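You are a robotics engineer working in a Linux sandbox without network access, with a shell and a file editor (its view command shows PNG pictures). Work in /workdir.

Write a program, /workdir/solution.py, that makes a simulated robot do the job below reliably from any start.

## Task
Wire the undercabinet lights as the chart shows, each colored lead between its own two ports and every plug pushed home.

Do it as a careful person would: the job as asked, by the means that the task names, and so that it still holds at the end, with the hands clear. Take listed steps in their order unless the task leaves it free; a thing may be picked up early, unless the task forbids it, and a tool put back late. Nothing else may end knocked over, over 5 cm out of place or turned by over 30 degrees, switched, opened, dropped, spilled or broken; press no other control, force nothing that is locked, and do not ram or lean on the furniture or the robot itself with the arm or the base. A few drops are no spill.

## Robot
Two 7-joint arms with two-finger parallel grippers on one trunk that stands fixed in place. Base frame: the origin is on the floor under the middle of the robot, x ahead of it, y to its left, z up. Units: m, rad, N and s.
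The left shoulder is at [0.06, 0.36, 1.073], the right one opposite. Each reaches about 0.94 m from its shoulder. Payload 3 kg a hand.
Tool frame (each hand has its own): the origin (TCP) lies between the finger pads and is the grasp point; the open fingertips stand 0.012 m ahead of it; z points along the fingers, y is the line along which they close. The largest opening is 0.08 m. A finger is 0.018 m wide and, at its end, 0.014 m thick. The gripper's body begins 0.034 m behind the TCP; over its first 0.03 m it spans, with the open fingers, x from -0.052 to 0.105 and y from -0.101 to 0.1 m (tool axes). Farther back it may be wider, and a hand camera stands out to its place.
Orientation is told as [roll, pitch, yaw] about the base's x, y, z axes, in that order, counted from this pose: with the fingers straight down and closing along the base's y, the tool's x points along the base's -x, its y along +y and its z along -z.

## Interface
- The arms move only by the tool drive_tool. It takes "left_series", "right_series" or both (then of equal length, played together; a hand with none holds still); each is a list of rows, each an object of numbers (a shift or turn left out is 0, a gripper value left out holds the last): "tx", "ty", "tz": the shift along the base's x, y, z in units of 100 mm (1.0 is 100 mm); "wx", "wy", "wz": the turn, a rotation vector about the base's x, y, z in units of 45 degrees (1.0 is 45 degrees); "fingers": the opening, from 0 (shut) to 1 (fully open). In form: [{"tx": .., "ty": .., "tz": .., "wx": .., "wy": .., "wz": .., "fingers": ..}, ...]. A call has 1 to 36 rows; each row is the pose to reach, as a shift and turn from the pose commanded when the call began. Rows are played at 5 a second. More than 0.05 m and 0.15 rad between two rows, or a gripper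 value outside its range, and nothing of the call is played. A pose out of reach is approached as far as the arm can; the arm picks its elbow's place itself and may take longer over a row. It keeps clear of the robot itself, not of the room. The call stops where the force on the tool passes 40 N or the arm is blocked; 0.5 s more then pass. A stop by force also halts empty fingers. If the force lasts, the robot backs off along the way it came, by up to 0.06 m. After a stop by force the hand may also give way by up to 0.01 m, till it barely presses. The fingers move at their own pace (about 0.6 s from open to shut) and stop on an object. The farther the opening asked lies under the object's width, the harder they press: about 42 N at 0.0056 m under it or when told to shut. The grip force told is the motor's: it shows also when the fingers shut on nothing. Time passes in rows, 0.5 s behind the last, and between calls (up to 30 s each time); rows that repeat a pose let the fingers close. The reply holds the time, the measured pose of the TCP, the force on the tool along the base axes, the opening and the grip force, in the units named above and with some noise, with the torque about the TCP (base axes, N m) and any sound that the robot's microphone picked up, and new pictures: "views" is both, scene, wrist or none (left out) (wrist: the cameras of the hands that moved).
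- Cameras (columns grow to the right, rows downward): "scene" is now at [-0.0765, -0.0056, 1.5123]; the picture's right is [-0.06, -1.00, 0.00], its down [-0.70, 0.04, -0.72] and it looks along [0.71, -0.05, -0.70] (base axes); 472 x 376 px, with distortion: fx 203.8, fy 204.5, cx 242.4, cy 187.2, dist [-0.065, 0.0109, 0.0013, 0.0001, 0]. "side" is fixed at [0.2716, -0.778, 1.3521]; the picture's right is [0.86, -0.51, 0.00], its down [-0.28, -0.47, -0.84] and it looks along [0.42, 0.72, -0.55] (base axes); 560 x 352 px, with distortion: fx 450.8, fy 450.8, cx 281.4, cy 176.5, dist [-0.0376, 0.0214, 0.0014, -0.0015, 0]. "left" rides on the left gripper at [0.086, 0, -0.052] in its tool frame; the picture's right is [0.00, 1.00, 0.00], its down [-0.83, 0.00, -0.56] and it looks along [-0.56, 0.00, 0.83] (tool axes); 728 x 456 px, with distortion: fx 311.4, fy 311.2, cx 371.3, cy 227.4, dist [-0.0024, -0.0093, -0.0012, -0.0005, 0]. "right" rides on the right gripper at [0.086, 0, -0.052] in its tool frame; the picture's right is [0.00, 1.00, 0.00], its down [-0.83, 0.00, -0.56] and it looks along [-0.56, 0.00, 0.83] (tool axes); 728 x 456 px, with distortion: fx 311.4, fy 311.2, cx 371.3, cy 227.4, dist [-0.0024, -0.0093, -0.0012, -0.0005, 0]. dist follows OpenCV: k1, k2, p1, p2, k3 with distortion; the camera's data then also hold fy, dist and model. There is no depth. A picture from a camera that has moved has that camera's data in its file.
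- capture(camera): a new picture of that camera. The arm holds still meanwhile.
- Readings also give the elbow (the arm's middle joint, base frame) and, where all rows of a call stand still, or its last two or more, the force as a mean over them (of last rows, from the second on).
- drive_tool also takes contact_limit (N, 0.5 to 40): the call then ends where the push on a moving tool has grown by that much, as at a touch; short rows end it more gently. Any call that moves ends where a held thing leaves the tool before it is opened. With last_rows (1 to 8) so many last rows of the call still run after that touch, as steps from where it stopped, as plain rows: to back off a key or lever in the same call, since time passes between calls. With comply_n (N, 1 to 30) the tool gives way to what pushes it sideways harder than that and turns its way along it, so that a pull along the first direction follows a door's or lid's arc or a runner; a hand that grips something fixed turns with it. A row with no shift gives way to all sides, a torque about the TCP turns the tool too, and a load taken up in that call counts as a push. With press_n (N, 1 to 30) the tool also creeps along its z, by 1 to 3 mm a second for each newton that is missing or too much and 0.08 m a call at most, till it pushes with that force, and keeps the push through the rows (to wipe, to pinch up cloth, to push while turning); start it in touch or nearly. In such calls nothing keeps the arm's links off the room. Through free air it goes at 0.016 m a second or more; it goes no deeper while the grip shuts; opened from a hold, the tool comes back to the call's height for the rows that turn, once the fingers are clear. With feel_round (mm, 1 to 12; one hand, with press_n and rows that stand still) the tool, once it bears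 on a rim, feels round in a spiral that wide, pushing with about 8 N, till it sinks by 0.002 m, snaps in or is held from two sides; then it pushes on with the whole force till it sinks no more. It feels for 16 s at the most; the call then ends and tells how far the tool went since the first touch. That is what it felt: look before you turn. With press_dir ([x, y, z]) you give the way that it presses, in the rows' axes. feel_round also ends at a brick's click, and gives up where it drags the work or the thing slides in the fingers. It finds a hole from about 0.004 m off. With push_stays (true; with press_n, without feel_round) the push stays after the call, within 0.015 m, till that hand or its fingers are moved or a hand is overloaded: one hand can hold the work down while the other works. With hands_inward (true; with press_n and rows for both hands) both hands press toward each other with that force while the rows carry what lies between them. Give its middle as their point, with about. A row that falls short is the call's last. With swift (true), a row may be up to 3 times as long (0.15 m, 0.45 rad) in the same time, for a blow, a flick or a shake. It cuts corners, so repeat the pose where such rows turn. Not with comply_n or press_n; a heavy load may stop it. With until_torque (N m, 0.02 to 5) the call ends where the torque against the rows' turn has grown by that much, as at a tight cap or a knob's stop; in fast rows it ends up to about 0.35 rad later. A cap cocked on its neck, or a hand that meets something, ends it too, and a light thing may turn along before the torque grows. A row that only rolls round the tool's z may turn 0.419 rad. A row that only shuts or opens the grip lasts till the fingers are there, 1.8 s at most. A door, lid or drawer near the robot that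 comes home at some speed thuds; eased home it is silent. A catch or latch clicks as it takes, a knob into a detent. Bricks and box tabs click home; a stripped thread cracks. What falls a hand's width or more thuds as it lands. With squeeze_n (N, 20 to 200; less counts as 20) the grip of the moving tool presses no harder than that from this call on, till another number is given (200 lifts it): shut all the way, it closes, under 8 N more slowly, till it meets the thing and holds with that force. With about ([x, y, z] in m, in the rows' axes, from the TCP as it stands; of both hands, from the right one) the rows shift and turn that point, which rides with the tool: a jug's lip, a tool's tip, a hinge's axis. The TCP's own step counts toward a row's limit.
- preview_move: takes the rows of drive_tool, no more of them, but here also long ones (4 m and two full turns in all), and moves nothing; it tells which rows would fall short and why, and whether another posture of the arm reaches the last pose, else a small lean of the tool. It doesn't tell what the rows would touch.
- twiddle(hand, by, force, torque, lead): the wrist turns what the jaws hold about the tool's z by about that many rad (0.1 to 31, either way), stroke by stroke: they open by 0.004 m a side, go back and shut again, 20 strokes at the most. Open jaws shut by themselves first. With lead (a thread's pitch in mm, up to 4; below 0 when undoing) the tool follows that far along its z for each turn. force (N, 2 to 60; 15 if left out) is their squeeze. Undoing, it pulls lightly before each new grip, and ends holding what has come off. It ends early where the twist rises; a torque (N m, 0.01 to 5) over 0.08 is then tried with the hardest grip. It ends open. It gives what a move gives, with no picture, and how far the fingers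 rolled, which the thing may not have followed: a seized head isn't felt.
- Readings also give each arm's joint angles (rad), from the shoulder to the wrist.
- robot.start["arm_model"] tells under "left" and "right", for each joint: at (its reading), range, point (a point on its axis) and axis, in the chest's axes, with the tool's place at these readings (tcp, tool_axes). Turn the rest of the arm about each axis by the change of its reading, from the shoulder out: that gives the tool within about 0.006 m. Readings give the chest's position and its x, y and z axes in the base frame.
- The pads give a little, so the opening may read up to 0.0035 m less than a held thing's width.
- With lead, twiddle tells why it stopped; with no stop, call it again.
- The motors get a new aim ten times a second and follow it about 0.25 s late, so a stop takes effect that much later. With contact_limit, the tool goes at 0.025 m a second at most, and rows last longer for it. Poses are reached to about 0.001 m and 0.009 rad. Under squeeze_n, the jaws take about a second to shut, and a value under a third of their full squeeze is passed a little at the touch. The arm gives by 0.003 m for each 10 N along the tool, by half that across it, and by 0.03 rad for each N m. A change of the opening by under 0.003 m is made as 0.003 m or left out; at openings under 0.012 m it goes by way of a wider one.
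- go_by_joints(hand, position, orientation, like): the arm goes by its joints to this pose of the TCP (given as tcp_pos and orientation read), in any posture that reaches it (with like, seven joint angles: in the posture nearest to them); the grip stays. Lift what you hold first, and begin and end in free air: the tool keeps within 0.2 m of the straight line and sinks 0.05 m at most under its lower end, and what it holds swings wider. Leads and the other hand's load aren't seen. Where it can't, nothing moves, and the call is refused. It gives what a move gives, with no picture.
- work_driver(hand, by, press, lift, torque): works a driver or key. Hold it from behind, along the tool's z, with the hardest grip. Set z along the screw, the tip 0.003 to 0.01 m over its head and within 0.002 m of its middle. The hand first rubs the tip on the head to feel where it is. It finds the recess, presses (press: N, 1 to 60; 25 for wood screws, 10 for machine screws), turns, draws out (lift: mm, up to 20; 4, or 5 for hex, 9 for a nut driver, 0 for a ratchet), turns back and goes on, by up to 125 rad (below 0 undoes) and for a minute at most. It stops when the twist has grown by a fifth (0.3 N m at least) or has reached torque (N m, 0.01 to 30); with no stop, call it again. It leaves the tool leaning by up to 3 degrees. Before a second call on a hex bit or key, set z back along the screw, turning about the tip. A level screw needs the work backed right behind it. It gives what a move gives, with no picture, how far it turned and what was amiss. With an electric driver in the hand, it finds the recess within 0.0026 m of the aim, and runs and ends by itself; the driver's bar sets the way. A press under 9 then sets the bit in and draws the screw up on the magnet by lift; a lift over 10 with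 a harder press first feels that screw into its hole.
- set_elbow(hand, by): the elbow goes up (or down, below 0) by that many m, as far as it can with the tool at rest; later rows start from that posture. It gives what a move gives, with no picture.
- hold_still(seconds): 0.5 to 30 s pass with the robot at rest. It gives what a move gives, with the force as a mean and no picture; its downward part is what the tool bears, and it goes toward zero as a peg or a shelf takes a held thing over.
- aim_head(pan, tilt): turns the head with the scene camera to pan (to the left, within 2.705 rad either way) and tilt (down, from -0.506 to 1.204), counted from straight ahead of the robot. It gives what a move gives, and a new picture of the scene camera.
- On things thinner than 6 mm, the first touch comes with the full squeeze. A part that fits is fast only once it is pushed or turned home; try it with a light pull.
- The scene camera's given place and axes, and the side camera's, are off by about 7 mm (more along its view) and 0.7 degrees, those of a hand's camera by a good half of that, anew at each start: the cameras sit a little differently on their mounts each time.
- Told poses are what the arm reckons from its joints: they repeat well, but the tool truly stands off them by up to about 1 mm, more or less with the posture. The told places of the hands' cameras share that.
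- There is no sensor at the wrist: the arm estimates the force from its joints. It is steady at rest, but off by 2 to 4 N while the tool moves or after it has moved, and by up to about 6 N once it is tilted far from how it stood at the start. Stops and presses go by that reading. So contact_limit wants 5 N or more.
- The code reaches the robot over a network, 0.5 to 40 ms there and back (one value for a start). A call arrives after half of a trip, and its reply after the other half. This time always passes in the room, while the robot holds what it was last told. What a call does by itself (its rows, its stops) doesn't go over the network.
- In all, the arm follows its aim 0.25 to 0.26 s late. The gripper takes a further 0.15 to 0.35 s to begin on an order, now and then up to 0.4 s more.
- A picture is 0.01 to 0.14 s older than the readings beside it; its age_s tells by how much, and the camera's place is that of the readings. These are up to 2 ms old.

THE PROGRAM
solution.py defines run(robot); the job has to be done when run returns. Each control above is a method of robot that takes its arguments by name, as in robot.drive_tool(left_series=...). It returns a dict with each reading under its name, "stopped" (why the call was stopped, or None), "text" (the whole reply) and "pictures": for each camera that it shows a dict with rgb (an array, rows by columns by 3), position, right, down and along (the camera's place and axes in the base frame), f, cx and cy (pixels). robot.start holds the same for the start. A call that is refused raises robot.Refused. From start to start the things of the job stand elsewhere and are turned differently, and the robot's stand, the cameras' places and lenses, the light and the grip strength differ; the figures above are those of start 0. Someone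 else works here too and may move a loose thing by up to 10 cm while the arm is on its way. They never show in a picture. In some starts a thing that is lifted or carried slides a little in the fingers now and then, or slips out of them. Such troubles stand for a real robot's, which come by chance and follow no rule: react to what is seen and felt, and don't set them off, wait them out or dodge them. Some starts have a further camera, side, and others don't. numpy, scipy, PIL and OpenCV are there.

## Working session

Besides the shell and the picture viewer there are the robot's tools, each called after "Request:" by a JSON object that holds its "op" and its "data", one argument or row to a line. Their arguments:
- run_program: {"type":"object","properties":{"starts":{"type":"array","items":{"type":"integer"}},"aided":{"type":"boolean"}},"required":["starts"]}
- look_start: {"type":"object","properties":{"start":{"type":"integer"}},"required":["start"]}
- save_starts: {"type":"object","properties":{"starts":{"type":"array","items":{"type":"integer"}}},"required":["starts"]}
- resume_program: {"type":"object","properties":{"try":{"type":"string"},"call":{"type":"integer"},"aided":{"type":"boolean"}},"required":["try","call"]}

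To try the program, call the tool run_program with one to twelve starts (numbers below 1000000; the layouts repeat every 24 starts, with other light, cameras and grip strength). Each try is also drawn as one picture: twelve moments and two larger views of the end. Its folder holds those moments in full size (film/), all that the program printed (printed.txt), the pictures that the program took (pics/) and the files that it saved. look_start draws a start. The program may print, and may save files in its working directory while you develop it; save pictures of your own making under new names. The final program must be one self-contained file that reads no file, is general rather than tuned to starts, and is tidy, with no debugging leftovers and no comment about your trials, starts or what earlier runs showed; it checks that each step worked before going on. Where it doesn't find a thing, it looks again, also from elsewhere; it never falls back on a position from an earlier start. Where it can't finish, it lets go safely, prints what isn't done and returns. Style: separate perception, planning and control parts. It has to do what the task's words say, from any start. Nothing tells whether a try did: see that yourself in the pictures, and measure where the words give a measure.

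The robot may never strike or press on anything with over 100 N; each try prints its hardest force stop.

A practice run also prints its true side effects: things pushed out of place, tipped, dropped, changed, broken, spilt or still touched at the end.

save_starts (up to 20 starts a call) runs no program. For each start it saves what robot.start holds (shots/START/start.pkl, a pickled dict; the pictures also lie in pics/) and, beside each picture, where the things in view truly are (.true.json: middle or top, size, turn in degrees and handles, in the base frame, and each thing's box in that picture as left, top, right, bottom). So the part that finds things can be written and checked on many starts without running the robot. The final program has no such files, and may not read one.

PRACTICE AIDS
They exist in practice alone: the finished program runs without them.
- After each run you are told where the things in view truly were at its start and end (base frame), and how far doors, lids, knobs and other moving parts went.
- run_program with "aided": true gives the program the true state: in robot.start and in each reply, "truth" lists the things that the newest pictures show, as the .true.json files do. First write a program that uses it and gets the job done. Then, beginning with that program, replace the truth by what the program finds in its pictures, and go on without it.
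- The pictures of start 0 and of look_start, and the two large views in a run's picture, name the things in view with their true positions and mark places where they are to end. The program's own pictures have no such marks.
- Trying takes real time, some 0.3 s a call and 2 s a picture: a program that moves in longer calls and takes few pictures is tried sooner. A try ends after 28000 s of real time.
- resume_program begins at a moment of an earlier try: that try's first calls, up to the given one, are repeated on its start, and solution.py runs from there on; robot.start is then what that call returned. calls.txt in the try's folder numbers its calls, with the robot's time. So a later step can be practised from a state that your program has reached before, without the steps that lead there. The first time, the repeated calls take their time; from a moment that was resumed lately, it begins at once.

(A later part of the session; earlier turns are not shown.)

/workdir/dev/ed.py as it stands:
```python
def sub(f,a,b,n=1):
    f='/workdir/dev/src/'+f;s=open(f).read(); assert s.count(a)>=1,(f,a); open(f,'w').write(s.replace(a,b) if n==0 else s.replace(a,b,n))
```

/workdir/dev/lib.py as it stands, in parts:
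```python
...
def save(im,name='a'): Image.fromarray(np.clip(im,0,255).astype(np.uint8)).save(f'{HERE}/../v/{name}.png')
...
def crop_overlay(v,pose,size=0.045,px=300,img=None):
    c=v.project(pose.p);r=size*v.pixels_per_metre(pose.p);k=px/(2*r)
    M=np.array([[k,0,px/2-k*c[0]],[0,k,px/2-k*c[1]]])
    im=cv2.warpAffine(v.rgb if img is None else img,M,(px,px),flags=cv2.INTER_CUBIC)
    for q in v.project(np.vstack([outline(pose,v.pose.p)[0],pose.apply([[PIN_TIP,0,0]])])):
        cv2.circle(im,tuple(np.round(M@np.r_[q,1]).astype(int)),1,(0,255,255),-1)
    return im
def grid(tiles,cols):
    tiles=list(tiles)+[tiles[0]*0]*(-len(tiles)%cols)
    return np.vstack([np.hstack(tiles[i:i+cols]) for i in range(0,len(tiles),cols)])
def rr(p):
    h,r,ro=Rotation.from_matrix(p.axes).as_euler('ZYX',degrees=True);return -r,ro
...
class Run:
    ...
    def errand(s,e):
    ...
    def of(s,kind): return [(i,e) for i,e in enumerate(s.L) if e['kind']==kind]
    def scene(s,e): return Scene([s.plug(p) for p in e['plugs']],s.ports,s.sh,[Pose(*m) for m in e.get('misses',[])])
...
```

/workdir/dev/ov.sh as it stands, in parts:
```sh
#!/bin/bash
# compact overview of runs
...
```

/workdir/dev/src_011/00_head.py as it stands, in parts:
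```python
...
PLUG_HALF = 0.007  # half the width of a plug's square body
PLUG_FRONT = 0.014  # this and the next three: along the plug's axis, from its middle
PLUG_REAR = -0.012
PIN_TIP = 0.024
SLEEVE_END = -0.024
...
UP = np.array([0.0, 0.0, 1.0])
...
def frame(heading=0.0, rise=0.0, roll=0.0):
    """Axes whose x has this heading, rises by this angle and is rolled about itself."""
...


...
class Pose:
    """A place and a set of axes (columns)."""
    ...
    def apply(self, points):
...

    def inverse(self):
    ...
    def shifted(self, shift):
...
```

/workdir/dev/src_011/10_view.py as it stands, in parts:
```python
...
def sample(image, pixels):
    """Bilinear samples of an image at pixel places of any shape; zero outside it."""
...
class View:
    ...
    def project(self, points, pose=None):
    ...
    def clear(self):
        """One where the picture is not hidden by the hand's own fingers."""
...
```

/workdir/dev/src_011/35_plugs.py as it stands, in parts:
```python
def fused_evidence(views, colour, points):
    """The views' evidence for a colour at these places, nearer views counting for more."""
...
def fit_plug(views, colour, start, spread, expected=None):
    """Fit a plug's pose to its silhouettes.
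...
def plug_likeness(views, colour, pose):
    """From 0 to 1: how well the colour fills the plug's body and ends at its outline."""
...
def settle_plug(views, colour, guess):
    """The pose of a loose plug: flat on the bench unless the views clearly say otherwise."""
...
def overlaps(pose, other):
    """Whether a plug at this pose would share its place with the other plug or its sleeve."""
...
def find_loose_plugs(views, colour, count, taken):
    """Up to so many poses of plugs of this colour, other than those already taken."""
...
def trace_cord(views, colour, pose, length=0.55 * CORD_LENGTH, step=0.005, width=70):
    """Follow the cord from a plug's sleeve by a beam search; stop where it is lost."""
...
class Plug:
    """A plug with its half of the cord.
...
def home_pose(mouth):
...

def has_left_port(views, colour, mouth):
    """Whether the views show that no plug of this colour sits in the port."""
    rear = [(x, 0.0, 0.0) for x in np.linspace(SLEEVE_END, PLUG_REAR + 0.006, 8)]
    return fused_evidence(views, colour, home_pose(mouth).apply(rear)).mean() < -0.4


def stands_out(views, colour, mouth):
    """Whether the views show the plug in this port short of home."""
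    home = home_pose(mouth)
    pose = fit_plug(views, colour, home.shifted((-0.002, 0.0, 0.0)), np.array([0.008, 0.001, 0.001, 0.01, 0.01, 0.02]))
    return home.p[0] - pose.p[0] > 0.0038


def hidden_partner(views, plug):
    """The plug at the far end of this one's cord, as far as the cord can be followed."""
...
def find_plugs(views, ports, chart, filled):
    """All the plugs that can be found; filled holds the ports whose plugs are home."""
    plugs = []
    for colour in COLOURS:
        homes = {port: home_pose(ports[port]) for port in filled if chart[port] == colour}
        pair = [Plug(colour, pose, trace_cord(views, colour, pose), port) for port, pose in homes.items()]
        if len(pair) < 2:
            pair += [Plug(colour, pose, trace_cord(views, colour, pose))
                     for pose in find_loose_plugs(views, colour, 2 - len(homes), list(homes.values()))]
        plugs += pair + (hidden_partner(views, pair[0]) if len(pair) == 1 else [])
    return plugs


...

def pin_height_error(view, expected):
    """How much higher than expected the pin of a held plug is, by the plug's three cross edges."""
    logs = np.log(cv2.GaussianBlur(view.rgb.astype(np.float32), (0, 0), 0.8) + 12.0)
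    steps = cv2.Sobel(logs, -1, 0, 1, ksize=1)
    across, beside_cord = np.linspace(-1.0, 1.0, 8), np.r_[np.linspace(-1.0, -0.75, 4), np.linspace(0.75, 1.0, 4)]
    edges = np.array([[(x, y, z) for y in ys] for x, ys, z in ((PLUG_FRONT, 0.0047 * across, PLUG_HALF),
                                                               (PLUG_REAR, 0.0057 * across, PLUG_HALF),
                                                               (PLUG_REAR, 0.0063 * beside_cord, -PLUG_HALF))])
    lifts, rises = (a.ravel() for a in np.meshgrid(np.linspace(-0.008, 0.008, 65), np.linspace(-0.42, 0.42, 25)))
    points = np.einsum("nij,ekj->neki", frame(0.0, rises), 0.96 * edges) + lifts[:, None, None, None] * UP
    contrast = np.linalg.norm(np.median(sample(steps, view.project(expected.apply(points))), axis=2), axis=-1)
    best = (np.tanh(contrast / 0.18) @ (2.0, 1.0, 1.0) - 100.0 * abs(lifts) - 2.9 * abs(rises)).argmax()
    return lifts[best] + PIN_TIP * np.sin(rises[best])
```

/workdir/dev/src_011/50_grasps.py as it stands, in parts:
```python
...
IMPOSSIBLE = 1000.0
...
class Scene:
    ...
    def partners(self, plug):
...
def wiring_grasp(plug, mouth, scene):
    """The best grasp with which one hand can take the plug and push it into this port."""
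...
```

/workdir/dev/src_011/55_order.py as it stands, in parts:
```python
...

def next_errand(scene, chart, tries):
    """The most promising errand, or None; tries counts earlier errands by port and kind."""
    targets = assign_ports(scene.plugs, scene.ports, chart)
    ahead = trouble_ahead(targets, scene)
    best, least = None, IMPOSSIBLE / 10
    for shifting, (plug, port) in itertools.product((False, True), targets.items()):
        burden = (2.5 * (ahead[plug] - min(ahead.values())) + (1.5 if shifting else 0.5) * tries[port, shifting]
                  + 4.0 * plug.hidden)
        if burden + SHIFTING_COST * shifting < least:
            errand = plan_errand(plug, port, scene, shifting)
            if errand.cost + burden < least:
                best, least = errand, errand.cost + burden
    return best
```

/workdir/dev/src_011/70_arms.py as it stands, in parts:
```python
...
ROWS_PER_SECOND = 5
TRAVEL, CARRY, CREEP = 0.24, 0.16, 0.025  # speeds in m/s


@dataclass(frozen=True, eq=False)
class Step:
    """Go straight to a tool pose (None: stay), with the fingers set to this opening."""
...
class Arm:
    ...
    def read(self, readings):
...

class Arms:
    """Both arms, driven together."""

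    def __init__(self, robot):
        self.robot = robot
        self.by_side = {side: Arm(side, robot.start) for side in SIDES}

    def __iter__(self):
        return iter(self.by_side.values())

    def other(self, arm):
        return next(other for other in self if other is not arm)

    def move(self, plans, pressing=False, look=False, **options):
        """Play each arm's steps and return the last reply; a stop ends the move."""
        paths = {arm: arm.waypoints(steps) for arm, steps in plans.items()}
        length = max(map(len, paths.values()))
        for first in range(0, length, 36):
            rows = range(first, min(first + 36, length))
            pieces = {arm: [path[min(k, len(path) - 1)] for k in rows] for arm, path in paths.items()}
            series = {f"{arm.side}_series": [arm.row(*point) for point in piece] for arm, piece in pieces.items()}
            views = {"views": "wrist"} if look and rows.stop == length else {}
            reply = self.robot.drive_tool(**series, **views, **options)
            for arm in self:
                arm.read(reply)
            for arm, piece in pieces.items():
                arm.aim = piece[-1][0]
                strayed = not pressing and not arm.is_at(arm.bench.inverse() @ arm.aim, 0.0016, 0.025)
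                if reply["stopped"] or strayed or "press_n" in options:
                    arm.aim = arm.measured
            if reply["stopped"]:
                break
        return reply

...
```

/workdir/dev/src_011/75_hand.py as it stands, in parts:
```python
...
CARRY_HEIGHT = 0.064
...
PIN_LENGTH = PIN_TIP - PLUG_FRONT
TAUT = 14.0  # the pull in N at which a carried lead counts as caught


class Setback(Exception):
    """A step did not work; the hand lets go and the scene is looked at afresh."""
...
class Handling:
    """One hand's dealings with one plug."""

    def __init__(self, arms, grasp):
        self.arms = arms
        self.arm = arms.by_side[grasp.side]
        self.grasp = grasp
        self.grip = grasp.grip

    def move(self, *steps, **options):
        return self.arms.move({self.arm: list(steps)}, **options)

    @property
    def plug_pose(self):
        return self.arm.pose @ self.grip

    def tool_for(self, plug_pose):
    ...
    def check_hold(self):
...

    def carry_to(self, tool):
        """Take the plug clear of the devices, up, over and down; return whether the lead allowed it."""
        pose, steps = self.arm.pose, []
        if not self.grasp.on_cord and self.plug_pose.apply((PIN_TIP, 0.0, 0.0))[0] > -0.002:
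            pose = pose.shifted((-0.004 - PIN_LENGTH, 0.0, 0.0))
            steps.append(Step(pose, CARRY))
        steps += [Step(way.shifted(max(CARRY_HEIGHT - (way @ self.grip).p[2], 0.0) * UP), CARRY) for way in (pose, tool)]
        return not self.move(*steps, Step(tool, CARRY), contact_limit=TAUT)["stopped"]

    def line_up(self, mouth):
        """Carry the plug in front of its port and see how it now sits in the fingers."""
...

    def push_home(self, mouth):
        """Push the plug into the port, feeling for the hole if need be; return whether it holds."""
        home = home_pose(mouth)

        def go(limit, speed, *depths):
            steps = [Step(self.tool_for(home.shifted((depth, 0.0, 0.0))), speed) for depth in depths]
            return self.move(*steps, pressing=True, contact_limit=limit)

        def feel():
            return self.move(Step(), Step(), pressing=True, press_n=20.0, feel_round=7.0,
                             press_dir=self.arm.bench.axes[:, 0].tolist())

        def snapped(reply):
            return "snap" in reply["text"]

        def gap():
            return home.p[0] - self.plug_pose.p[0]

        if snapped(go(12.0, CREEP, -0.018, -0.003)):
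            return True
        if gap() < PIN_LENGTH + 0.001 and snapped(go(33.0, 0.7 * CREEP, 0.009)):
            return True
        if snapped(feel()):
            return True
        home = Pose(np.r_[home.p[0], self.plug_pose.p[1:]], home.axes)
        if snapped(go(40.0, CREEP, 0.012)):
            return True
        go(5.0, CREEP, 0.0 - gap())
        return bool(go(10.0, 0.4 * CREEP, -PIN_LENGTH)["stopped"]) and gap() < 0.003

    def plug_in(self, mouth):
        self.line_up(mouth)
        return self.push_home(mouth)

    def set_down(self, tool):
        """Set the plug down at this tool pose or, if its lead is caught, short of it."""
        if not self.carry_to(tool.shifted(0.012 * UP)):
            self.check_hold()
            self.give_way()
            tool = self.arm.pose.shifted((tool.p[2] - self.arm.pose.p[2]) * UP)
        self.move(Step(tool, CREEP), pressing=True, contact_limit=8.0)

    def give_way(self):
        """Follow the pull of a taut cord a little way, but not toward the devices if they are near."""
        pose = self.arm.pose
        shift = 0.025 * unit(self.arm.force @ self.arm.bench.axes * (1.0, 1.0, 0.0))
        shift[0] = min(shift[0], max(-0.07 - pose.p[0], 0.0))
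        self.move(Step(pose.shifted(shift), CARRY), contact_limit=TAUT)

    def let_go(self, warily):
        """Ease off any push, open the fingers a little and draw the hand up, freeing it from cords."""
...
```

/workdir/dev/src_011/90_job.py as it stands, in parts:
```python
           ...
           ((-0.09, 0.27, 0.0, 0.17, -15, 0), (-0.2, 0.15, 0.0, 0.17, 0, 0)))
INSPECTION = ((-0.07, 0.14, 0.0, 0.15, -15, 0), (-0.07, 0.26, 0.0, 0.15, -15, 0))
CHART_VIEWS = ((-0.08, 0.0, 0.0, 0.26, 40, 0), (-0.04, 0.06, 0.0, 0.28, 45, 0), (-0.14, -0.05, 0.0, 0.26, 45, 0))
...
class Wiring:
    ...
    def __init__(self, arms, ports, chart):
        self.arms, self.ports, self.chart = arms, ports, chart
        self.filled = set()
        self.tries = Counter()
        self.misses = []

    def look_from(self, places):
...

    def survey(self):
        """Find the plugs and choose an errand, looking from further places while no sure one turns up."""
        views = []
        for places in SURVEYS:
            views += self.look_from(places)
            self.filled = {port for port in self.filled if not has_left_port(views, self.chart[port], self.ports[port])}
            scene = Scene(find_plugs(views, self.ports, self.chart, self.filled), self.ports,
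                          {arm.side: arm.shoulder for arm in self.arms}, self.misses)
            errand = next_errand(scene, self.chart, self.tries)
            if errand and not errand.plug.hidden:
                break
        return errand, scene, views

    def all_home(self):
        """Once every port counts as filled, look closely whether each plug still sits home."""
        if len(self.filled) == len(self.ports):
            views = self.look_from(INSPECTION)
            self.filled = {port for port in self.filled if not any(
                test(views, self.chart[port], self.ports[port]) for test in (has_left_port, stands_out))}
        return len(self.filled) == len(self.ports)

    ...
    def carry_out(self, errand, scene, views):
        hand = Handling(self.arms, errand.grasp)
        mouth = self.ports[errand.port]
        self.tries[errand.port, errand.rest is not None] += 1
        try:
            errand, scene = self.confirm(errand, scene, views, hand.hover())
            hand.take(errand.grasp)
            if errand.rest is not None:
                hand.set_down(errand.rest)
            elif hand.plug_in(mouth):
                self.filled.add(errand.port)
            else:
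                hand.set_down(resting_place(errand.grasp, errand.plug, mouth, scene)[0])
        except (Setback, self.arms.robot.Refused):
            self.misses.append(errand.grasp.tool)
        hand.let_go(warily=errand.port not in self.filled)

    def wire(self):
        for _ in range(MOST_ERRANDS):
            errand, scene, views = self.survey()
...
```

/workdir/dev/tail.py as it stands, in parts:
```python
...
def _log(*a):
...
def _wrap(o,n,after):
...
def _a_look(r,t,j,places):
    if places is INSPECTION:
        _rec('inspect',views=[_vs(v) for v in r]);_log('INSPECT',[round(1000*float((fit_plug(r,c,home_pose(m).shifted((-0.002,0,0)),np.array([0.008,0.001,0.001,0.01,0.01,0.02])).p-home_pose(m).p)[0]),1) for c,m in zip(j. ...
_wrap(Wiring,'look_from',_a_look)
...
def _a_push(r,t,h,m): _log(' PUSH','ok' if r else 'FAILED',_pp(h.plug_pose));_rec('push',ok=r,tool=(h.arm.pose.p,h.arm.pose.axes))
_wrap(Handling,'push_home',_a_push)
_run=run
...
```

```bash
cd /workdir/dev && grep -n "heard: pop" ../runs/*/log.txt | cut -c1-200; cat ed.py; cat > e1.py <<'EOF'
from ed import sub
# ---- perception
sub('35_plugs.py','''def has_left_port(views, colour, mouth):
    """Whether the views show that no plug of this colour sits in the port."""
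    rear = [(x, 0.0, 0.0) for x in np.linspace(SLEEVE_END, PLUG_REAR + 0.006, 8)]
    return fused_evidence(views, colour, home_pose(mouth).apply(rear)).mean() < -0.4


def stands_out(views, colour, mouth):
    """Whether the views show the plug in this port short of home."""
    home = home_pose(mouth)
    pose = fit_plug(views, colour, home.shifted((-0.002, 0.0, 0.0)), np.array([0.008, 0.001, 0.001, 0.01, 0.01, 0.02]))
    return home.p[0] - pose.p[0] > 0.0038
''','''def port_evidence(views, colour, mouth):
    """From -1 to 1: how clearly the views show a plug of this colour in the port, home or not."""
    rear = [(x, 0.0, 0.0) for x in np.linspace(SLEEVE_END, PLUG_REAR + 0.006, 8)]
    return fused_evidence(views, colour, home_pose(mouth).apply(rear)).mean()
''')
sub('35_plugs.py','''        homes = {port: home_pose(ports[port]) for port in filled if chart[port] == colour}
        pair = [Plug(colour, pose, trace_cord(views, colour, pose), port) for port, pose in homes.items()]
        if len(pair) < 2:
            pair += [Plug(colour, pose, trace_cord(views, colour, pose))
                     for pose in find_loose_plugs(views, colour, 2 - len(homes), list(homes.values()))]
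        plugs += pair + (hidden_partner(views, pair[0]) if len(pair) == 1 else [])
    return plugs
''','''        own = [port for port, wanted in enumerate(chart) if wanted == colour]
        homes = [port for port in own if port in filled]
        poses = [home_pose(ports[port]) for port in homes]
        if len(poses) < 2:
            poses += find_loose_plugs(views, colour, 2 - len(poses), poses)
        for port in own:
            ajar = home_pose(ports[port]).shifted((-0.004, 0.0, 0.0))
            if not any(overlaps(ajar, pose) for pose in poses) and port_evidence(views, colour, ports[port]) > 0.4:
                poses.append(ajar)
        pair = [Plug(colour, pose, trace_cord(views, colour, pose), port)
                for pose, port in zip(poses, (homes + [None, None])[:2])]
        plugs += pair + (hidden_partner(views, pair[0]) if len(pair) == 1 else [])
    return plugs
''')
s=open('src/35_plugs.py').read()
s=s[:s.index('def pin_height_error')]+'''def cross_edge_contrast(view, places, axes):
    """How well the picture shows the three cross edges of a plug, for each of these poses."""
    logs = np.log(cv2.GaussianBlur(view.rgb.astype(np.float32), (0, 0), 0.8) + 12.0)
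    steps = cv2.Sobel(logs, -1, 0, 1, ksize=1)
    across, beside_cord = np.linspace(-1.0, 1.0, 8), np.r_[np.linspace(-1.0, -0.75, 4), np.linspace(0.75, 1.0, 4)]
    edges = np.array([[(x, y, z) for y in ys] for x, ys, z in ((PLUG_FRONT, 0.0047 * across, PLUG_HALF),
                                                               (PLUG_REAR, 0.0057 * across, PLUG_HALF),
                                                               (PLUG_REAR, 0.0063 * beside_cord, -PLUG_HALF))])
    points = np.einsum("...ij,ekj->...eki", axes, 0.96 * edges) + places[:, None, None]
    contrast = np.linalg.norm(np.median(sample(steps, view.project(points)), axis=2), axis=-1)
    return np.tanh(contrast / 0.18) @ (2.0, 1.0, 1.0)


def pin_height_error(view, expected):
    """How much higher than expected the pin of a held plug is."""
    lifts, rises = (a.ravel() for a in np.meshgrid(np.linspace(-0.008, 0.008, 65), np.linspace(-0.42, 0.42, 25)))
    contrast = cross_edge_contrast(view, expected.apply(lifts[:, None] * UP), expected.axes @ frame(0.0, rises))
    best = (contrast - 100.0 * abs(lifts) - 2.9 * abs(rises)).argmax()
    return lifts[best] + PIN_TIP * np.sin(rises[best])


def standing_out(views, ports):
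    """For each port: how much farther out than most of the others its plug stands."""
    trials, gaps = np.arange(-0.004, 0.0125, 0.00025), []
    for mouth in ports:
        places = home_pose(mouth).p - np.outer(trials, (1.0, 0.0, 0.0))
        contrast = sum(cross_edge_contrast(view, places, np.eye(3)) / np.linalg.norm(mouth - view.pose.p) ** 4
                       for view in views if sample(view.clear, view.project(mouth + PLUG_HALF * UP)) > 0.5)
        gaps.append(trials[np.argmax(contrast)])
    return gaps - np.median(gaps)
'''
open('src/35_plugs.py','w').write(s)
# ---- order
sub('55_order.py','''def next_errand(scene, chart, tries):''','''def urgency(plug, mouth, scene):
    """A half wired lead is best finished soon, the more so if wiring others will not free its plug."""
    wired = [other for other in scene.plugs if other.port is not None]
    if all(other.colour != plug.colour for other in wired):
        return 0.0
    return 5.0 if wiring_grasp(plug, mouth, replace(scene, plugs=wired + [plug])).cost > 3.0 else 1.0


def next_errand(scene, chart, tries):''')
sub('55_order.py','''    best, least = None, IMPOSSIBLE / 10
    for shifting, (plug, port) in itertools.product((False, True), targets.items()):
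        burden = (2.5 * (ahead[plug] - min(ahead.values())) + (1.5 if shifting else 0.5) * tries[port, shifting]
                  + 4.0 * plug.hidden)
''','''    can_wait = {plug: 2.5 * (ahead[plug] - min(ahead.values()))
                + (4.0 if plug.hidden else -urgency(plug, scene.ports[port], scene)) for plug, port in targets.items()}
    best, least = None, IMPOSSIBLE / 10
    for shifting, (plug, port) in itertools.product((False, True), targets.items()):
        burden = can_wait[plug] + (1.5 if shifting else 0.5) * tries[port, shifting]
''')
# ---- arms
sub('70_arms.py','''class Arms:
    """Both arms, driven together."""

    def __init__(self, robot):
        self.robot = robot
''','''class Arms:
    """Both arms, driven together; sounds holds what has been heard on their way."""

    def __init__(self, robot):
        self.robot = robot
        self.sounds = set()
''')
sub('70_arms.py','''            for arm in self:
                arm.read(reply)
''','''            self.sounds.update(sound for sound in (SEATING, UNSEATING) if sound in reply["text"])
            for arm in self:
                arm.read(reply)
''')
sub('70_arms.py','''TRAVEL, CARRY, CREEP = 0.24, 0.16, 0.025  # speeds in m/s
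''','''TRAVEL, CARRY, CREEP = 0.24, 0.16, 0.025  # speeds in m/s
SEATING, UNSEATING = "snap", "pop"  # how a plug sounds as it goes home and as it comes out
''')
# ---- hand
sub('75_hand.py','''    def carry_to(self, tool):
        """Take the plug clear of the devices, up, over and down; return whether the lead allowed it."""
        pose, steps = self.arm.pose, []
        if not self.grasp.on_cord and self.plug_pose.apply((PIN_TIP, 0.0, 0.0))[0] > -0.002:
            pose = pose.shifted((-0.004 - PIN_LENGTH, 0.0, 0.0))
            steps.append(Step(pose, CARRY))
        steps += [Step(way.shifted(max(CARRY_HEIGHT - (way @ self.grip).p[2], 0.0) * UP), CARRY) for way in (pose, tool)]
        return''','''    def withdraw(self):
        """If the pin is at the devices, draw the plug straight back; return whether it is free."""
        if self.grasp.on_cord or self.plug_pose.apply((PIN_TIP, 0.0, 0.0))[0] < -0.002:
            return True
        back = self.arm.pose.shifted((-0.005 - PIN_LENGTH, 0.0, 0.0))
        reply = self.move(Step(back, CREEP), contact_limit=FIRM)
        self.arms.sounds.discard(UNSEATING)
        self.check_hold()
        return not reply["stopped"]

    def carry_to(self, tool):
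        """Take the plug up, over and down; return whether the lead allowed it."""
        steps = [Step(way.shifted(max(CARRY_HEIGHT - (way @ self.grip).p[2], 0.0) * UP), CARRY)
                 for way in (self.arm.pose, tool)]
        return''')
sub('75_hand.py','''TAUT = 14.0  # the pull in N at which a carried lead counts as caught
''','''TAUT = 14.0  # the pull in N at which a carried lead counts as caught
FIRM = 33.0  # the force in N that seats or unseats most plugs
''')
s=open('src/75_hand.py').read()
a=s.index('    def push_home');b=s.index('    def give_way')
s=s[:a]+'''    def push_home(self, mouth):
        """Push the plug into the port, feeling for the hole if need be; return whether it snapped home."""
        home = home_pose(mouth)

        def snaps(steps, **options):
            return SEATING in self.move(*steps, pressing=True, **options)["text"]

        def to_depths(speed, *depths):
            return [Step(self.tool_for(home.shifted((depth, 0.0, 0.0))), speed) for depth in depths]

        if snaps(to_depths(CREEP, -0.018, -0.003), contact_limit=12.0):
            return True
        entered = home.p[0] - self.plug_pose.p[0] < PIN_LENGTH + 0.001
        if entered and snaps(to_depths(0.7 * CREEP, 0.009), contact_limit=FIRM):
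            return True
        if snaps([Step(), Step()], press_n=20.0, feel_round=7.0, press_dir=self.arm.bench.axes[:, 0].tolist()):
            return True
        home = Pose(np.r_[home.p[0], self.plug_pose.p[1:]], home.axes)
        return snaps(to_depths(CREEP, 0.012), contact_limit=40.0)

    def plug_in(self, mouth):
        """Return whether the plug is now home; one that a firm pull leaves in its port was so already."""
        if not self.withdraw():
            return np.linalg.norm(self.plug_pose.p - home_pose(mouth).p) < 0.008
        self.line_up(mouth)
        return self.push_home(mouth)

    def set_down(self, tool):
        """Set the plug down at this tool pose or, if its lead is caught, short of it."""
        if not self.withdraw():
            raise Setback("the plug is stuck in a port")
        arrived = self.carry_to(tool.shifted(0.012 * UP))
        if not arrived:
            self.check_hold()
            self.give_way()
            tool = self.arm.pose.shifted((tool.p[2] - self.arm.pose.p[2]) * UP)
        self.move(Step(tool, CREEP), pressing=True, contact_limit=8.0)
        if not arrived:
            raise Setback("the lead is caught")

'''+s[b:]
open('src/75_hand.py','w').write(s)
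# ---- job
sub('90_job.py','''INSPECTION = ((-0.07, 0.14, 0.0, 0.15, -15, 0), (-0.07, 0.26, 0.0, 0.15, -15, 0))''','''INSPECTION = ((-0.055, 0.14, 0.0, 0.15, -5, 0), (-0.055, 0.26, 0.0, 0.15, -5, 0))''')
sub('90_job.py','''        self.filled = set()
''','''        self.filled = set()
        self.doubted = set()
''')
sub('90_job.py','''    def survey(self):''','''    def forget_emptied_ports(self, views):
        self.filled = {port for port in self.filled if port_evidence(views, self.chart[port], self.ports[port]) > -0.4}

    def survey(self):''')
sub('90_job.py','''            self.filled = {port for port in self.filled if not has_left_port(views, self.chart[port], self.ports[port])}
''','''            self.forget_emptied_ports(views)
''')
sub('90_job.py','''        """Once every port counts as filled, look closely whether each plug still sits home."""
        if len(self.filled) == len(self.ports):
            views = self.look_from(INSPECTION)
            self.filled = {port for port in self.filled if not any(
                test(views, self.chart[port], self.ports[port]) for test in (has_left_port, stands_out))}
''','''        """Once every port counts as filled, look closely; a plug that seems to stand out is seated anew."""
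        if len(self.filled) == len(self.ports):
            views = self.look_from(INSPECTION)
            self.forget_emptied_ports(views)
            doubts = set(np.flatnonzero(standing_out(views, self.ports) > 0.0035).tolist()) - self.doubted
            self.filled -= doubts
            self.doubted |= doubts
''')
sub('90_job.py','''        self.tries[errand.port, errand.rest is not None] += 1
''','''        self.tries[errand.port, errand.rest is not None] += 1
        self.arms.sounds.clear()
''')
sub('90_job.py','''        hand.let_go(warily=errand.port not in self.filled)
''','''        hand.let_go(warily=errand.port not in self.filled)
        if UNSEATING in self.arms.sounds:
            self.filled -= {other.port for other in scene.partners(errand.plug)}
''')
EOF
python3 e1.py && grep -n "sounds\|SEATING" src/*.py
```

```text
../runs/009_start5/log.txt:209:  #168 drive_tool t 303.1 [('r', 3)]  ([0.5752, -0.2141, 0.8486], [-2.0, -0.0, 1.0], 0.0242)  ['heard: pop']
../runs/011_start10/log.txt:368:  #310 drive_tool t 626.8 [('r', 3)] {'contact_limit': 8.0} ([0.747, -0.1951, 0.7749], [1.0, -0.0, -1.0], 0.0029)  ['heard: pop']
def sub(f,a,b,n=1):
    f='/workdir/dev/src/'+f;s=open(f).read(); assert s.count(a)>=1,(f,a); open(f,'w').write(s.replace(a,b) if n==0 else s.replace(a,b,n))
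src/70_arms.py:8:SEATING, UNSEATING = "snap", "pop"  # how a plug sounds as it goes home and as it comes out
src/70_arms.py:77:    """Both arms, driven together; sounds holds what has been heard on their way."""
src/70_arms.py:81:        self.sounds = set()
src/70_arms.py:100:            self.sounds.update(sound for sound in (SEATING, UNSEATING) if sound in reply["text"])
src/75_hand.py:82:        self.arms.sounds.discard(UNSEATING)
src/75_hand.py:110:            return SEATING in self.move(*steps, pressing=True, **options)["text"]
src/90_job.py:158:        self.arms.sounds.clear()
src/90_job.py:171:        if UNSEATING in self.arms.sounds:
```

```bash
cd /workdir/dev && sed -n 196,216p ../runs/009_start5/log.txt | cut -c1-230; ./ov.sh ../runs/009_start5
```

```text
  #157 drive_tool t 284.7 [('l', 7), ('r', 7)] {'views': 'wrist'}  
  #158 drive_tool t 288.4 [('l', 6), ('r', 6)] {'views': 'wrist'}  
  #159 drive_tool t 290.1 [('l', 5), ('r', 5)] {'views': 'wrist'}  
SURVEY 12 cpu 3.6 views 12 plugs 12 ['white'] filled [0, 1, 2, 3, 4, 5, 6, 7, 8, 9, 11] white->10 right SHIFT [-170.0, -257.0, 8.1] h0 r-0 cost 7.61 plug [-118.2, -242.0, 7.1] h-32 r-0 open 21 tilt 18 tw 10 grip [-27.4, 0.3, 16.4]
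  #160 drive_tool t 293.4 [('l', 7), ('r', 7)]   
  #161 capture t 293.4 [] {'camera': 'right'}  
 confirm cpu 0.0 white->10 right SHIFT [-170.0, -257.0, 8.1] h0 r-0 cost 7.61 plug [-118.2, -242.0, 7.1] h-32 r-0 open 21 tilt 18 tw 10 grip [-27.4, 0.3, 16.4]
  #162 drive_tool t 294.1 [('r', 1)]  ([0.647, -0.1796, 0.7857], [-0.0, -1.0, 0.0], 0.0206)  
  #163 drive_tool t 296.3 [('r', 8)] {'contact_limit': 10.0} ([0.6561, -0.1832, 0.7546], [-4.0, -2.0, 5.0], 0.0205)  
  #164 drive_tool t 297.2 [('r', 1)]  ([0.6561, -0.1837, 0.7546], [-4.0, -1.0, 7.0], 0.0023)  
  #165 drive_tool t 299.1 [('r', 7)]  ([0.6099, -0.2112, 0.7712], [25.0, 10.0, 5.0], 0.0024)  
  #166 drive_tool t 300.6 [('r', 5)] {'contact_limit': 8.0} ([0.6124, -0.2096, 0.7661], [14.0, 8.0, 3.0], 0.0023) stopped in row 5 (right hand): the force on the tool changed by as much as was asked; the commanded pose now lies on
  #167 drive_tool t 301.9 [('r', 2)]  ([0.6105, -0.2109, 0.7651], [10.0, 4.0, 2.0], 0.0247)  
  #168 drive_tool t 303.1 [('r', 3)]  ([0.5752, -0.2141, 0.8486], [-2.0, -0.0, 1.0], 0.0242)  ['heard: pop']
  #169 drive_tool t 305.9 [('l', 7), ('r', 7)] {'views': 'wrist'}  
  #170 drive_tool t 308.1 [('l', 4), ('r', 4)] {'views': 'wrist'}  
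SURVEY 13 cpu 0.9 views 4 plugs 12 ['white'] filled [0, 1, 2, 3, 4, 5, 6, 7, 8, 11] white->9 right SHIFT [-155.0, -116.8, 8.0] h25 r-0 cost 4.04 plug [-71.7, -176.8, 7.0] h17 r-0 open 18 tilt 12 tw 0 grip [-77.1, -3.0, 23.1]
  #171 drive_tool t 310.8 [('l', 6), ('r', 6)]   
  #172 capture t 310.8 [] {'camera': 'right'}  
 confirm cpu 0.2 white->9 right SHIFT [-155.0, -116.9, 8.0] h0 r-0 cost 3.92 plug [-71.3, -176.9, 7.0] h17 r-0 open 18 tilt 12 tw 0 grip [-76.8, -3.0, 23.1]
  #173 drive_tool t 311.7 [('r', 1)]  ([0.6458, -0.1582, 0.7861], [-0.0, 2.0, 1.0], 0.0173)  
== ../runs/009_start5
<!! find_ports Trouble the ports could not all be made out> ports 0.0348 ryrykbkbgwwg red0l:0.3+ red2l:0.3+ yel1l:0.3+ whi9r:0.3+ gre8r:0.3+ blu5l:0.5+ yel3l:0.3+ bla4l:0.3+ gre11r:0.7+ bla6l:1.0+ blu7r/S:4.0 blu7r:0.5+ whi10r/S:7.6 whi9r/S:3.9 whi9r:0.4 <PIN -1.5>+ whi10r:6.8 <!! take Setback something kept the fingers from coming down> whi10r/S:7.1 whi10r:3.9 <PIN 3.0>+ <INSPECT [0.5, 0.4, 0.4, -0.2, -1.2, -0.7, -1.7, -1.8, -2.5, -2.0, -2.2, -1.3]> <END 415.0>
   feel: 2 thud: 0 hidden: 3 wide: 1
```

```bash
cd /workdir/dev && cat > e2.py <<'EOF'
from ed import sub
sub('70_arms.py','''    """Both arms, driven together; sounds holds what has been heard on their way."""
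''','''    """Both arms, driven together."""
''')
sub('70_arms.py','''        self.sounds = set()
''','')
sub('70_arms.py','''            self.sounds.update(sound for sound in (SEATING, UNSEATING) if sound in reply["text"])
''','')
sub('70_arms.py','''SEATING, UNSEATING = "snap", "pop"  # how a plug sounds as it goes home and as it comes out
''','')
sub('75_hand.py','''FIRM = 33.0  # the force in N that seats or unseats most plugs
''','''FIRM = 33.0  # the force in N that seats or unseats most plugs
SEATING, UNSEATING = "snap", "pop"  # how a plug sounds as it goes home and as it comes out
''')
sub('75_hand.py','''    """One hand's dealings with one plug."""
''','''    """One hand's dealings with one plug; tugged_out tells that they pulled another from its port."""
''')
sub('75_hand.py','''        self.grip = grasp.grip

    def move(self, *steps, **options):
        return self.arms.move({self.arm: list(steps)}, **options)
''','''        self.grip = grasp.grip
        self.tugged_out = False

    def move(self, *steps, **options):
        reply = self.arms.move({self.arm: list(steps)}, **options)
        self.tugged_out |= UNSEATING in reply["text"]
        return reply
''')
sub('75_hand.py','''        reply = self.move(Step(back, CREEP), contact_limit=FIRM)
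        self.arms.sounds.discard(UNSEATING)
''','''        reply = self.arms.move({self.arm: [Step(back, CREEP)]}, contact_limit=FIRM)
''')
sub('90_job.py','''        self.arms.sounds.clear()
''','')
sub('90_job.py','''        if UNSEATING in self.arms.sounds:''','''        if hand.tugged_out:''')
EOF
python3 e2.py && python3 - <<'EOF'
import re
s=open('/workdir/dev/tail.py').read()
a=s.index("_log('INSPECT'");b=s.index("\n",a)
s=s[:a]+"_log('INSPECT',(1000*standing_out(r,j.ports)).round(1).tolist())"+s[b:]
s=s.replace("_wrap(Handling,'push_home',_a_push)","_wrap(Handling,'push_home',_a_push);_wrap(Handling,'set_down',lambda *a:0);_wrap(Handling,'withdraw',lambda r,*a:r or _log(' STUCK'));_wrap(Handling,'let_go',lambda r,t,h,*a:h.tugged_out and _log(' POPPED'))")
open('/workdir/dev/tail.py','w').write(s)
EOF
cat > t31.py <<'EOF'
from lib import *
for name in sys.argv[1:]:
    R=Run(name)
    for i,e in R.of('inspect'):
        V=[R.view(v) for v in e['views']]
        t=time.time()
        print(name,(1000*standing_out(V,R.ports)).round(1).tolist(),round(time.time()-t,1),[round(float(port_evidence(V,c,m)),1) for c,m in zip(R.chart,R.ports)])
EOF
python3 t31.py 009_start13 009_start3 009_start5 011_start{6,7,8,10,11,15,16,17}
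```

```text
009_start13 [-1.1, -0.4, -0.4, 0.9, -1.9, 0.1, -1.9, 1.4, -0.1, 1.6, 2.1, 0.1] 0.1 [1.0, 0.9, 1.0, 0.9, 0.8, 0.9, 0.8, 0.9, 1.0, 0.8, 0.8, 0.9]
009_start3 [-2.3, -3.0, -2.5, -0.3, -1.3, -1.0, 1.5, 1.8, 0.3, 1.0, 2.0, 0.5] 0.1 [0.9, 0.9, 0.9, 0.9, 0.6, 0.8, 0.9, 0.9, 1.0, 0.9, 0.8, 0.9]
009_start5 [-0.6, -2.4, -1.6, 0.1, -2.1, -0.1, -4.4, 1.1, 2.6, 0.9, 2.4, 0.1] 0.0 [0.9, 1.0, 1.0, 1.0, 0.8, 1.0, 0.8, 1.0, 1.0, 0.8, 0.7, 0.9]
011_start6 [0.0, -1.0, 0.0, -1.0, -1.0, 0.3, -3.5, 0.5, 0.8, 0.8, 1.8, -0.8] 0.0 [0.9, 0.9, 1.0, 1.0, 0.8, 0.9, 0.8, 1.0, 1.0, 0.8, 0.8, 0.9]
011_start7 [1.1, -1.4, -0.1, 1.6, 1.6, 0.1, -4.6, 0.6, -1.1, -1.1, 0.6, -1.4] 0.1 [1.0, 0.9, 1.0, 1.0, 0.7, 0.9, 0.8, 1.0, 1.0, 0.7, 0.8, 0.9]
011_start8 [0.8, -0.8, -0.8, 1.0, -0.5, 2.0, -4.5, 1.5, 0.5, 0.3, -0.3, -2.3] 0.0 [1.0, 1.0, 1.0, 1.0, 0.7, 1.0, 0.8, 0.9, 1.0, 0.8, 0.8, 0.9]
011_start10 [0.4, -1.1, 1.1, 2.1, -0.6, -0.1, -4.4, -1.1, 0.4, -0.1, 0.6, 0.1] 0.0 [0.9, 1.0, 1.0, 1.0, 0.8, 1.0, 0.8, 1.0, 1.0, 0.7, 0.8, 0.9]
011_start10 [0.0, 0.5, -0.5, 1.5, -1.3, 0.3, -3.0, -1.3, 0.0, 0.0, 5.3, -0.3] 0.0 [0.9, 1.0, 1.0, 1.0, 0.8, 1.0, 0.8, 1.0, 1.0, 0.8, 0.8, 0.9]
011_start10 [0.6, -0.6, 0.1, 2.1, -0.6, -0.1, -1.9, -1.1, 0.1, -0.1, 0.4, 0.1] 0.0 [0.9, 1.0, 1.0, 1.0, 0.8, 1.0, 0.8, 1.0, 1.0, 0.7, 0.8, 0.9]
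011_start11 [0.3, -0.5, -1.8, 1.0, 0.0, 0.3, -4.5, 0.3, 0.0, 0.0, -0.3, -2.8] 0.0 [0.9, 0.9, 1.0, 1.0, 0.7, 0.9, 0.8, 1.0, 1.0, 0.8, 0.8, 0.9]
011_start15 [0.4, -0.4, -0.1, 0.9, -1.4, 0.1, -4.9, -1.6, -0.1, 0.1, 1.4, 0.1] 0.0 [0.9, 1.0, 1.0, 0.9, 0.8, 1.0, 0.8, 1.0, 1.0, 0.7, 0.8, 0.9]
011_start16 [0.3, -2.0, -1.0, 0.5, -2.3, 0.3, -4.8, 0.0, 0.8, 0.0, 1.8, -1.0] 0.0 [1.0, 0.9, 0.8, 1.0, 0.8, 0.9, 0.8, 1.0, 1.0, 0.8, 0.8, 0.9]
011_start17 [1.0, -0.5, -0.3, 1.8, -0.8, -0.3, -5.0, 0.3, 0.5, 0.3, 0.5, -0.8] 0.0 [0.9, 0.9, 1.0, 0.9, 0.7, 0.9, 0.8, 1.0, 1.0, 0.7, 0.8, 0.9]
```

```bash
cd /workdir/dev && cat t30.py; ./ov.sh ../runs/011_start{16,6,15,17,8}
```

```text
from lib import *
# logged detections (survey and confirm) against the truth
import glob
bad=[];n=0
for d in sorted(glob.glob('../runs/011*'))+['../runs/009_start13','../runs/009_start3','../runs/009_start5']:
    name=d.split('/')[-1];R=Run(name);B=R.bench['right']
    for k,(i,e) in enumerate(R.of('survey')):
        T=[(x['name'].split()[0],B.inverse().apply(x['centre']),x) for x in e['truth'] if 'plug' in x['name']]
        for p in map(R.plug,e['plugs']):
            if p.port is not None or p.colour=='green': continue
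            c=[t for t in T if t[0]==p.colour]
            if not c: continue
            t=min(c,key=lambda t:np.linalg.norm(t[1]-p.pose.p));err=np.linalg.norm((t[1]-p.pose.p)*(1,1,1));n+=1
            if (err>0.006 or t[2]['tilt']>12 or p.hidden) and name.startswith('011'):
                print(name,k,p.colour,'hid' if p.hidden else '','err %.1f'%(err*1000),'z %.0f/%.0f'%(p.pose.p[2]*1000,t[1][2]*1000),'rise %.0f'%np.degrees(p.pose.rise),'tilt',t[2]['tilt'],'h %.0f/%.0f'%(np.degrees(p.pose.heading),t[2]['yaw']+90))
print(n,T[0][2])
== ../runs/011_start16
ports 0.034 ryrykbkbgwwg red0l:0.4+ blu5r:0.4+ red2l:0.5+ yel1l:0.4+ bla4r:0.6+ whi10r:1.1 <PIN 1.7>+ whi9r:0.4+ gre8r:0.4+ gre11r:0.8+ bla6r:1.4+ yel3l:4.4+ blu7r/S:3.2 blu7r:0.5 <!! take Setback the fingers do not hold the plug> blu7r:0.6 <!! take Setback the fingers do not hold the plug> blu7r:0.9 <!! take Setback the fingers do not hold the plug> blu7r:1.9 <PIN -12.4> <PUSH FAILED [-20.3, -106.5, 40.8] h0 r0> blu7r:0.4 <!! take Setback something kept the fingers from coming down> blu7r:0.6+ <INSPECT [-0.5, 0.7, -0.5, -0.9, -0.1, -0.2, -0.8, -0.7, -0.5, 0.6, -0.8, -0.2]> <END 538.0>
   feel: 2 thud: 0 hidden: 0 wide: 0
== ../runs/011_start6
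ports 0.0345 ryrykbkbgwwg red2l:0.4+ yel3l:0.7+ yel1l:0.3+ gre11r:0.3+ whi10r:0.3+ bla4r:1.0 <PIN -5.9>+ whi9r:0.3+ bla6r:0.6+ blu7r:0.5+ gre8r/S:3.4 gre8r:0.3+ blu5r:3.3+ red0l:6.4 <!! line_up Setback the plug could not be carried to its port> red0l/S:4.5 red0l:0.4+ <INSPECT [-1.2, -0.3, -2.1, -1.6, -2.0, -0.7, -1.5, -0.8, -1.8, -0.6, -0.7, -0.8]> <END 455.1>
   feel: 1 thud: 0 hidden: 1 wide: 0
== ../runs/011_start15
ports 0.0345 ryrykbkbgwwg blu5l:1.0+ gre11r:0.3 <PIN 2.1>+ red2l:0.3+ yel3l:0.3+ red0l:0.3+ bla4l:0.4+ whi9r:0.4+ gre8r:0.3+ bla6r:0.6+ blu7r:0.4+ whi10r/S:3.0 whi10r:0.3+ yel1l:6.5 <PIN 4.0> <PUSH FAILED [-23.9, 278.6, 31.1] h0 r-1> yel1l:0.4 <PIN 6.8> <PUSH FAILED [-23.7, 278.3, 32.7] h-0 r-0> yel1l/S:3.9 yel1l:0.3+ <INSPECT [-1.2, -1.4, -0.5, -1.0, -1.5, -0.8, -1.2, -0.9, -1.1, -0.7, -1.7, -0.3]> <END 523.4>
   feel: 2 thud: 0 hidden: 0 wide: 0
== ../runs/011_start17
ports 0.035 ryrykbkbgwwg gre11r:0.3 <PIN -1.6>+ blu5r:0.3+ bla4r:0.4+ bla6r:0.3+ red2l:0.5+ whi9r:0.6+ gre8r:0.3+ yel3l:1.0+ yel1l:0.3+ whi10r:1.3+ blu7r/S:3.0 blu7r:0.5+ red0r/S:5.5 red0l/S:8.8 red0l:6.6 <!! take Setback the fingers do not hold the plug> red0l:6.4 <PIN 4.3>+ <INSPECT [-2.3, -0.9, -1.8, -2.2, -1.5, -0.9, -1.4, -0.4, -0.6, 1.2, -0.3, -0.5]> <END 465.8>
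   feel: 1 thud: 0 hidden: 0 wide: 0
== ../runs/011_start8
ports 0.0345 ryrykbkbgwwg whi10r:0.3+ yel1l:0.3+ whi9r:0.3+ red2l:0.3+ bla4l:0.7+ blu7r:0.3+ blu5r:0.5+ red0l:2.5+ gre8r:0.4+ gre11r:0.8+ yel3l/S:3.1 yel3l:0.4+ bla6r/S:6.9 bla6r/S:3.7 bla6r:0.4+ <INSPECT [-0.5, -0.8, -0.2, -0.6, -1.0, -1.6, -1.3, -0.9, -0.2, 1.4, -0.0, 1.2]> <END 469.8>
   feel: 0 thud: 0 hidden: 3 wide: 1
```

```bash
cd /workdir/dev && cat > t33.py <<'EOF'
from lib import *
# multi-start fits of one plug in given surveys; crops of the close view
name=sys.argv[1];R=Run(name);S=R.of('survey');tiles=[]
for k in map(int,sys.argv[2:]):
    i,e=S[k];er=R.errand(e['errand']);V=[R.view(v) for v in e['views']]
    hv=R.L[i+1];close=R.view(hv['view']);V2=V+[close];c=er.plug.colour
    B=R.bench[er.grasp.side]
    T=[(B.inverse().apply(x['centre']),x) for x in e['truth'] if c+' plug' in x['name']]
    t=min(T,key=lambda t:np.linalg.norm(t[0]-er.plug.pose.p))
    print(k,c,'truth',(t[0]*1000).round(),'tilt',t[1]['tilt'],'yaw',t[1]['yaw']+90)
    p0=settle_plug(V2,c,er.plug.pose)
    print('   now',(p0.p*1000).round(),'h%.0f'%np.degrees(p0.heading),np.round(rr(p0)),'L %.2f'%plug_likeness(V2,c,p0))
    best=(0,p0)
    for rise in (-0.6,0,0.4):
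      for roll in (0,0.78):
        g=Pose(np.r_[er.plug.pose.p[:2],max(er.plug.pose.p[2],0.007+0.014*abs(rise))],frame(er.plug.pose.heading,rise,roll))
        p=fit_plug(V2,c,g,np.array([0.01,0.01,0.008,0.3,0.3,0.5]))
        L=plug_likeness(V2,c,p)
        print('      ',rise,roll,(p.p*1000).round(),'h%.0f'%np.degrees(p.heading),np.round(rr(p)),'L %.2f'%L)
        if L>best[0]: best=(L,p)
    near=min(V,key=lambda v:np.linalg.norm(v.pose.p-p0.p))
    tiles+=[crop_overlay(v,p,px=240)[::-1,::-1] for p in (p0,best[1]) for v in (close,near)]
save(grid(tiles,4))
EOF
python3 t33.py 011_start16 12 13 15 16
```

```text
12 blue truth [-175. -120.   17.] tilt 48 yaw 261.0
   now [-178. -121.   22.] h-88 [1. 6.] L 0.31
       -0.6 0 [-176. -119.   17.] h-63 [-46.  27.] L 0.74
       -0.6 0.78 [-176. -120.   17.] h-65 [-43.  43.] L 0.78
       0 0 [-178. -121.   23.] h-89 [ 2. 18.] L 0.34
       0 0.78 [-177. -121.   21.] h-83 [-12.  22.] L 0.45
       0.4 0 [-178. -121.   23.] h-91 [ 6. 18.] L 0.31
       0.4 0.78 [-178. -121.   22.] h-88 [ 2. 24.] L 0.34
13 blue truth [-178. -122.   17.] tilt 48 yaw 258.0
   now [-179. -121.   16.] h-78 [-43.  17.] L 0.83
       -0.6 0 [-179. -121.   17.] h-77 [-45.  23.] L 0.83
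       -0.6 0.78 [-179. -121.   17.] h-77 [-44.  27.] L 0.83
       0 0 [-179. -121.   17.] h-77 [-44.  23.] L 0.83
       0 0.78 [-178. -121.   14.] h-78 [-42.  28.] L 0.83
       0.4 0 [-179. -120.   15.] h-80 [-36.  24.] L 0.84
       0.4 0.78 [-179. -119.   14.] h-78 [ 7. 50.] L 0.59
15 blue truth [-172. -125.   17.] tilt 48 yaw 260.0
   now [-175. -125.   22.] h-91 [-0.  7.] L 0.35
       -0.6 0 [-174. -124.   18.] h-69 [-47.  28.] L 0.74
       -0.6 0.78 [-173. -124.   17.] h-71 [-43.  38.] L 0.79
       0 0 [-175. -125.   22.] h-92 [-0. 17.] L 0.37
       0 0.78 [-175. -125.   22.] h-91 [-0. 20.] L 0.38
       0.4 0 [-175. -125.   23.] h-93 [ 4. 17.] L 0.35
       0.4 0.78 [-175. -125.   22.] h-91 [-2. 21.] L 0.39
16 blue truth [-174.  -91.   17.] tilt 48 yaw -63.0
   now [-174.  -86.    7.] h-76 [0. 0.] L 0.15
       -0.6 0 [-176.  -89.   16.] h-61 [-43. -10.] L 0.67
       -0.6 0.78 [-175.  -88.   14.] h-67 [-30.  37.] L 0.54
       0 0 [-175.  -86.   10.] h-75 [ 6. 26.] L 0.25
       0 0.78 [-175.  -87.   11.] h-74 [ 6. 30.] L 0.29
       0.4 0 [-174.  -86.    9.] h-86 [25. 33.] L 0.21
       0.4 0.78 [-175.  -87.   11.] h-79 [12. 34.] L 0.29
```

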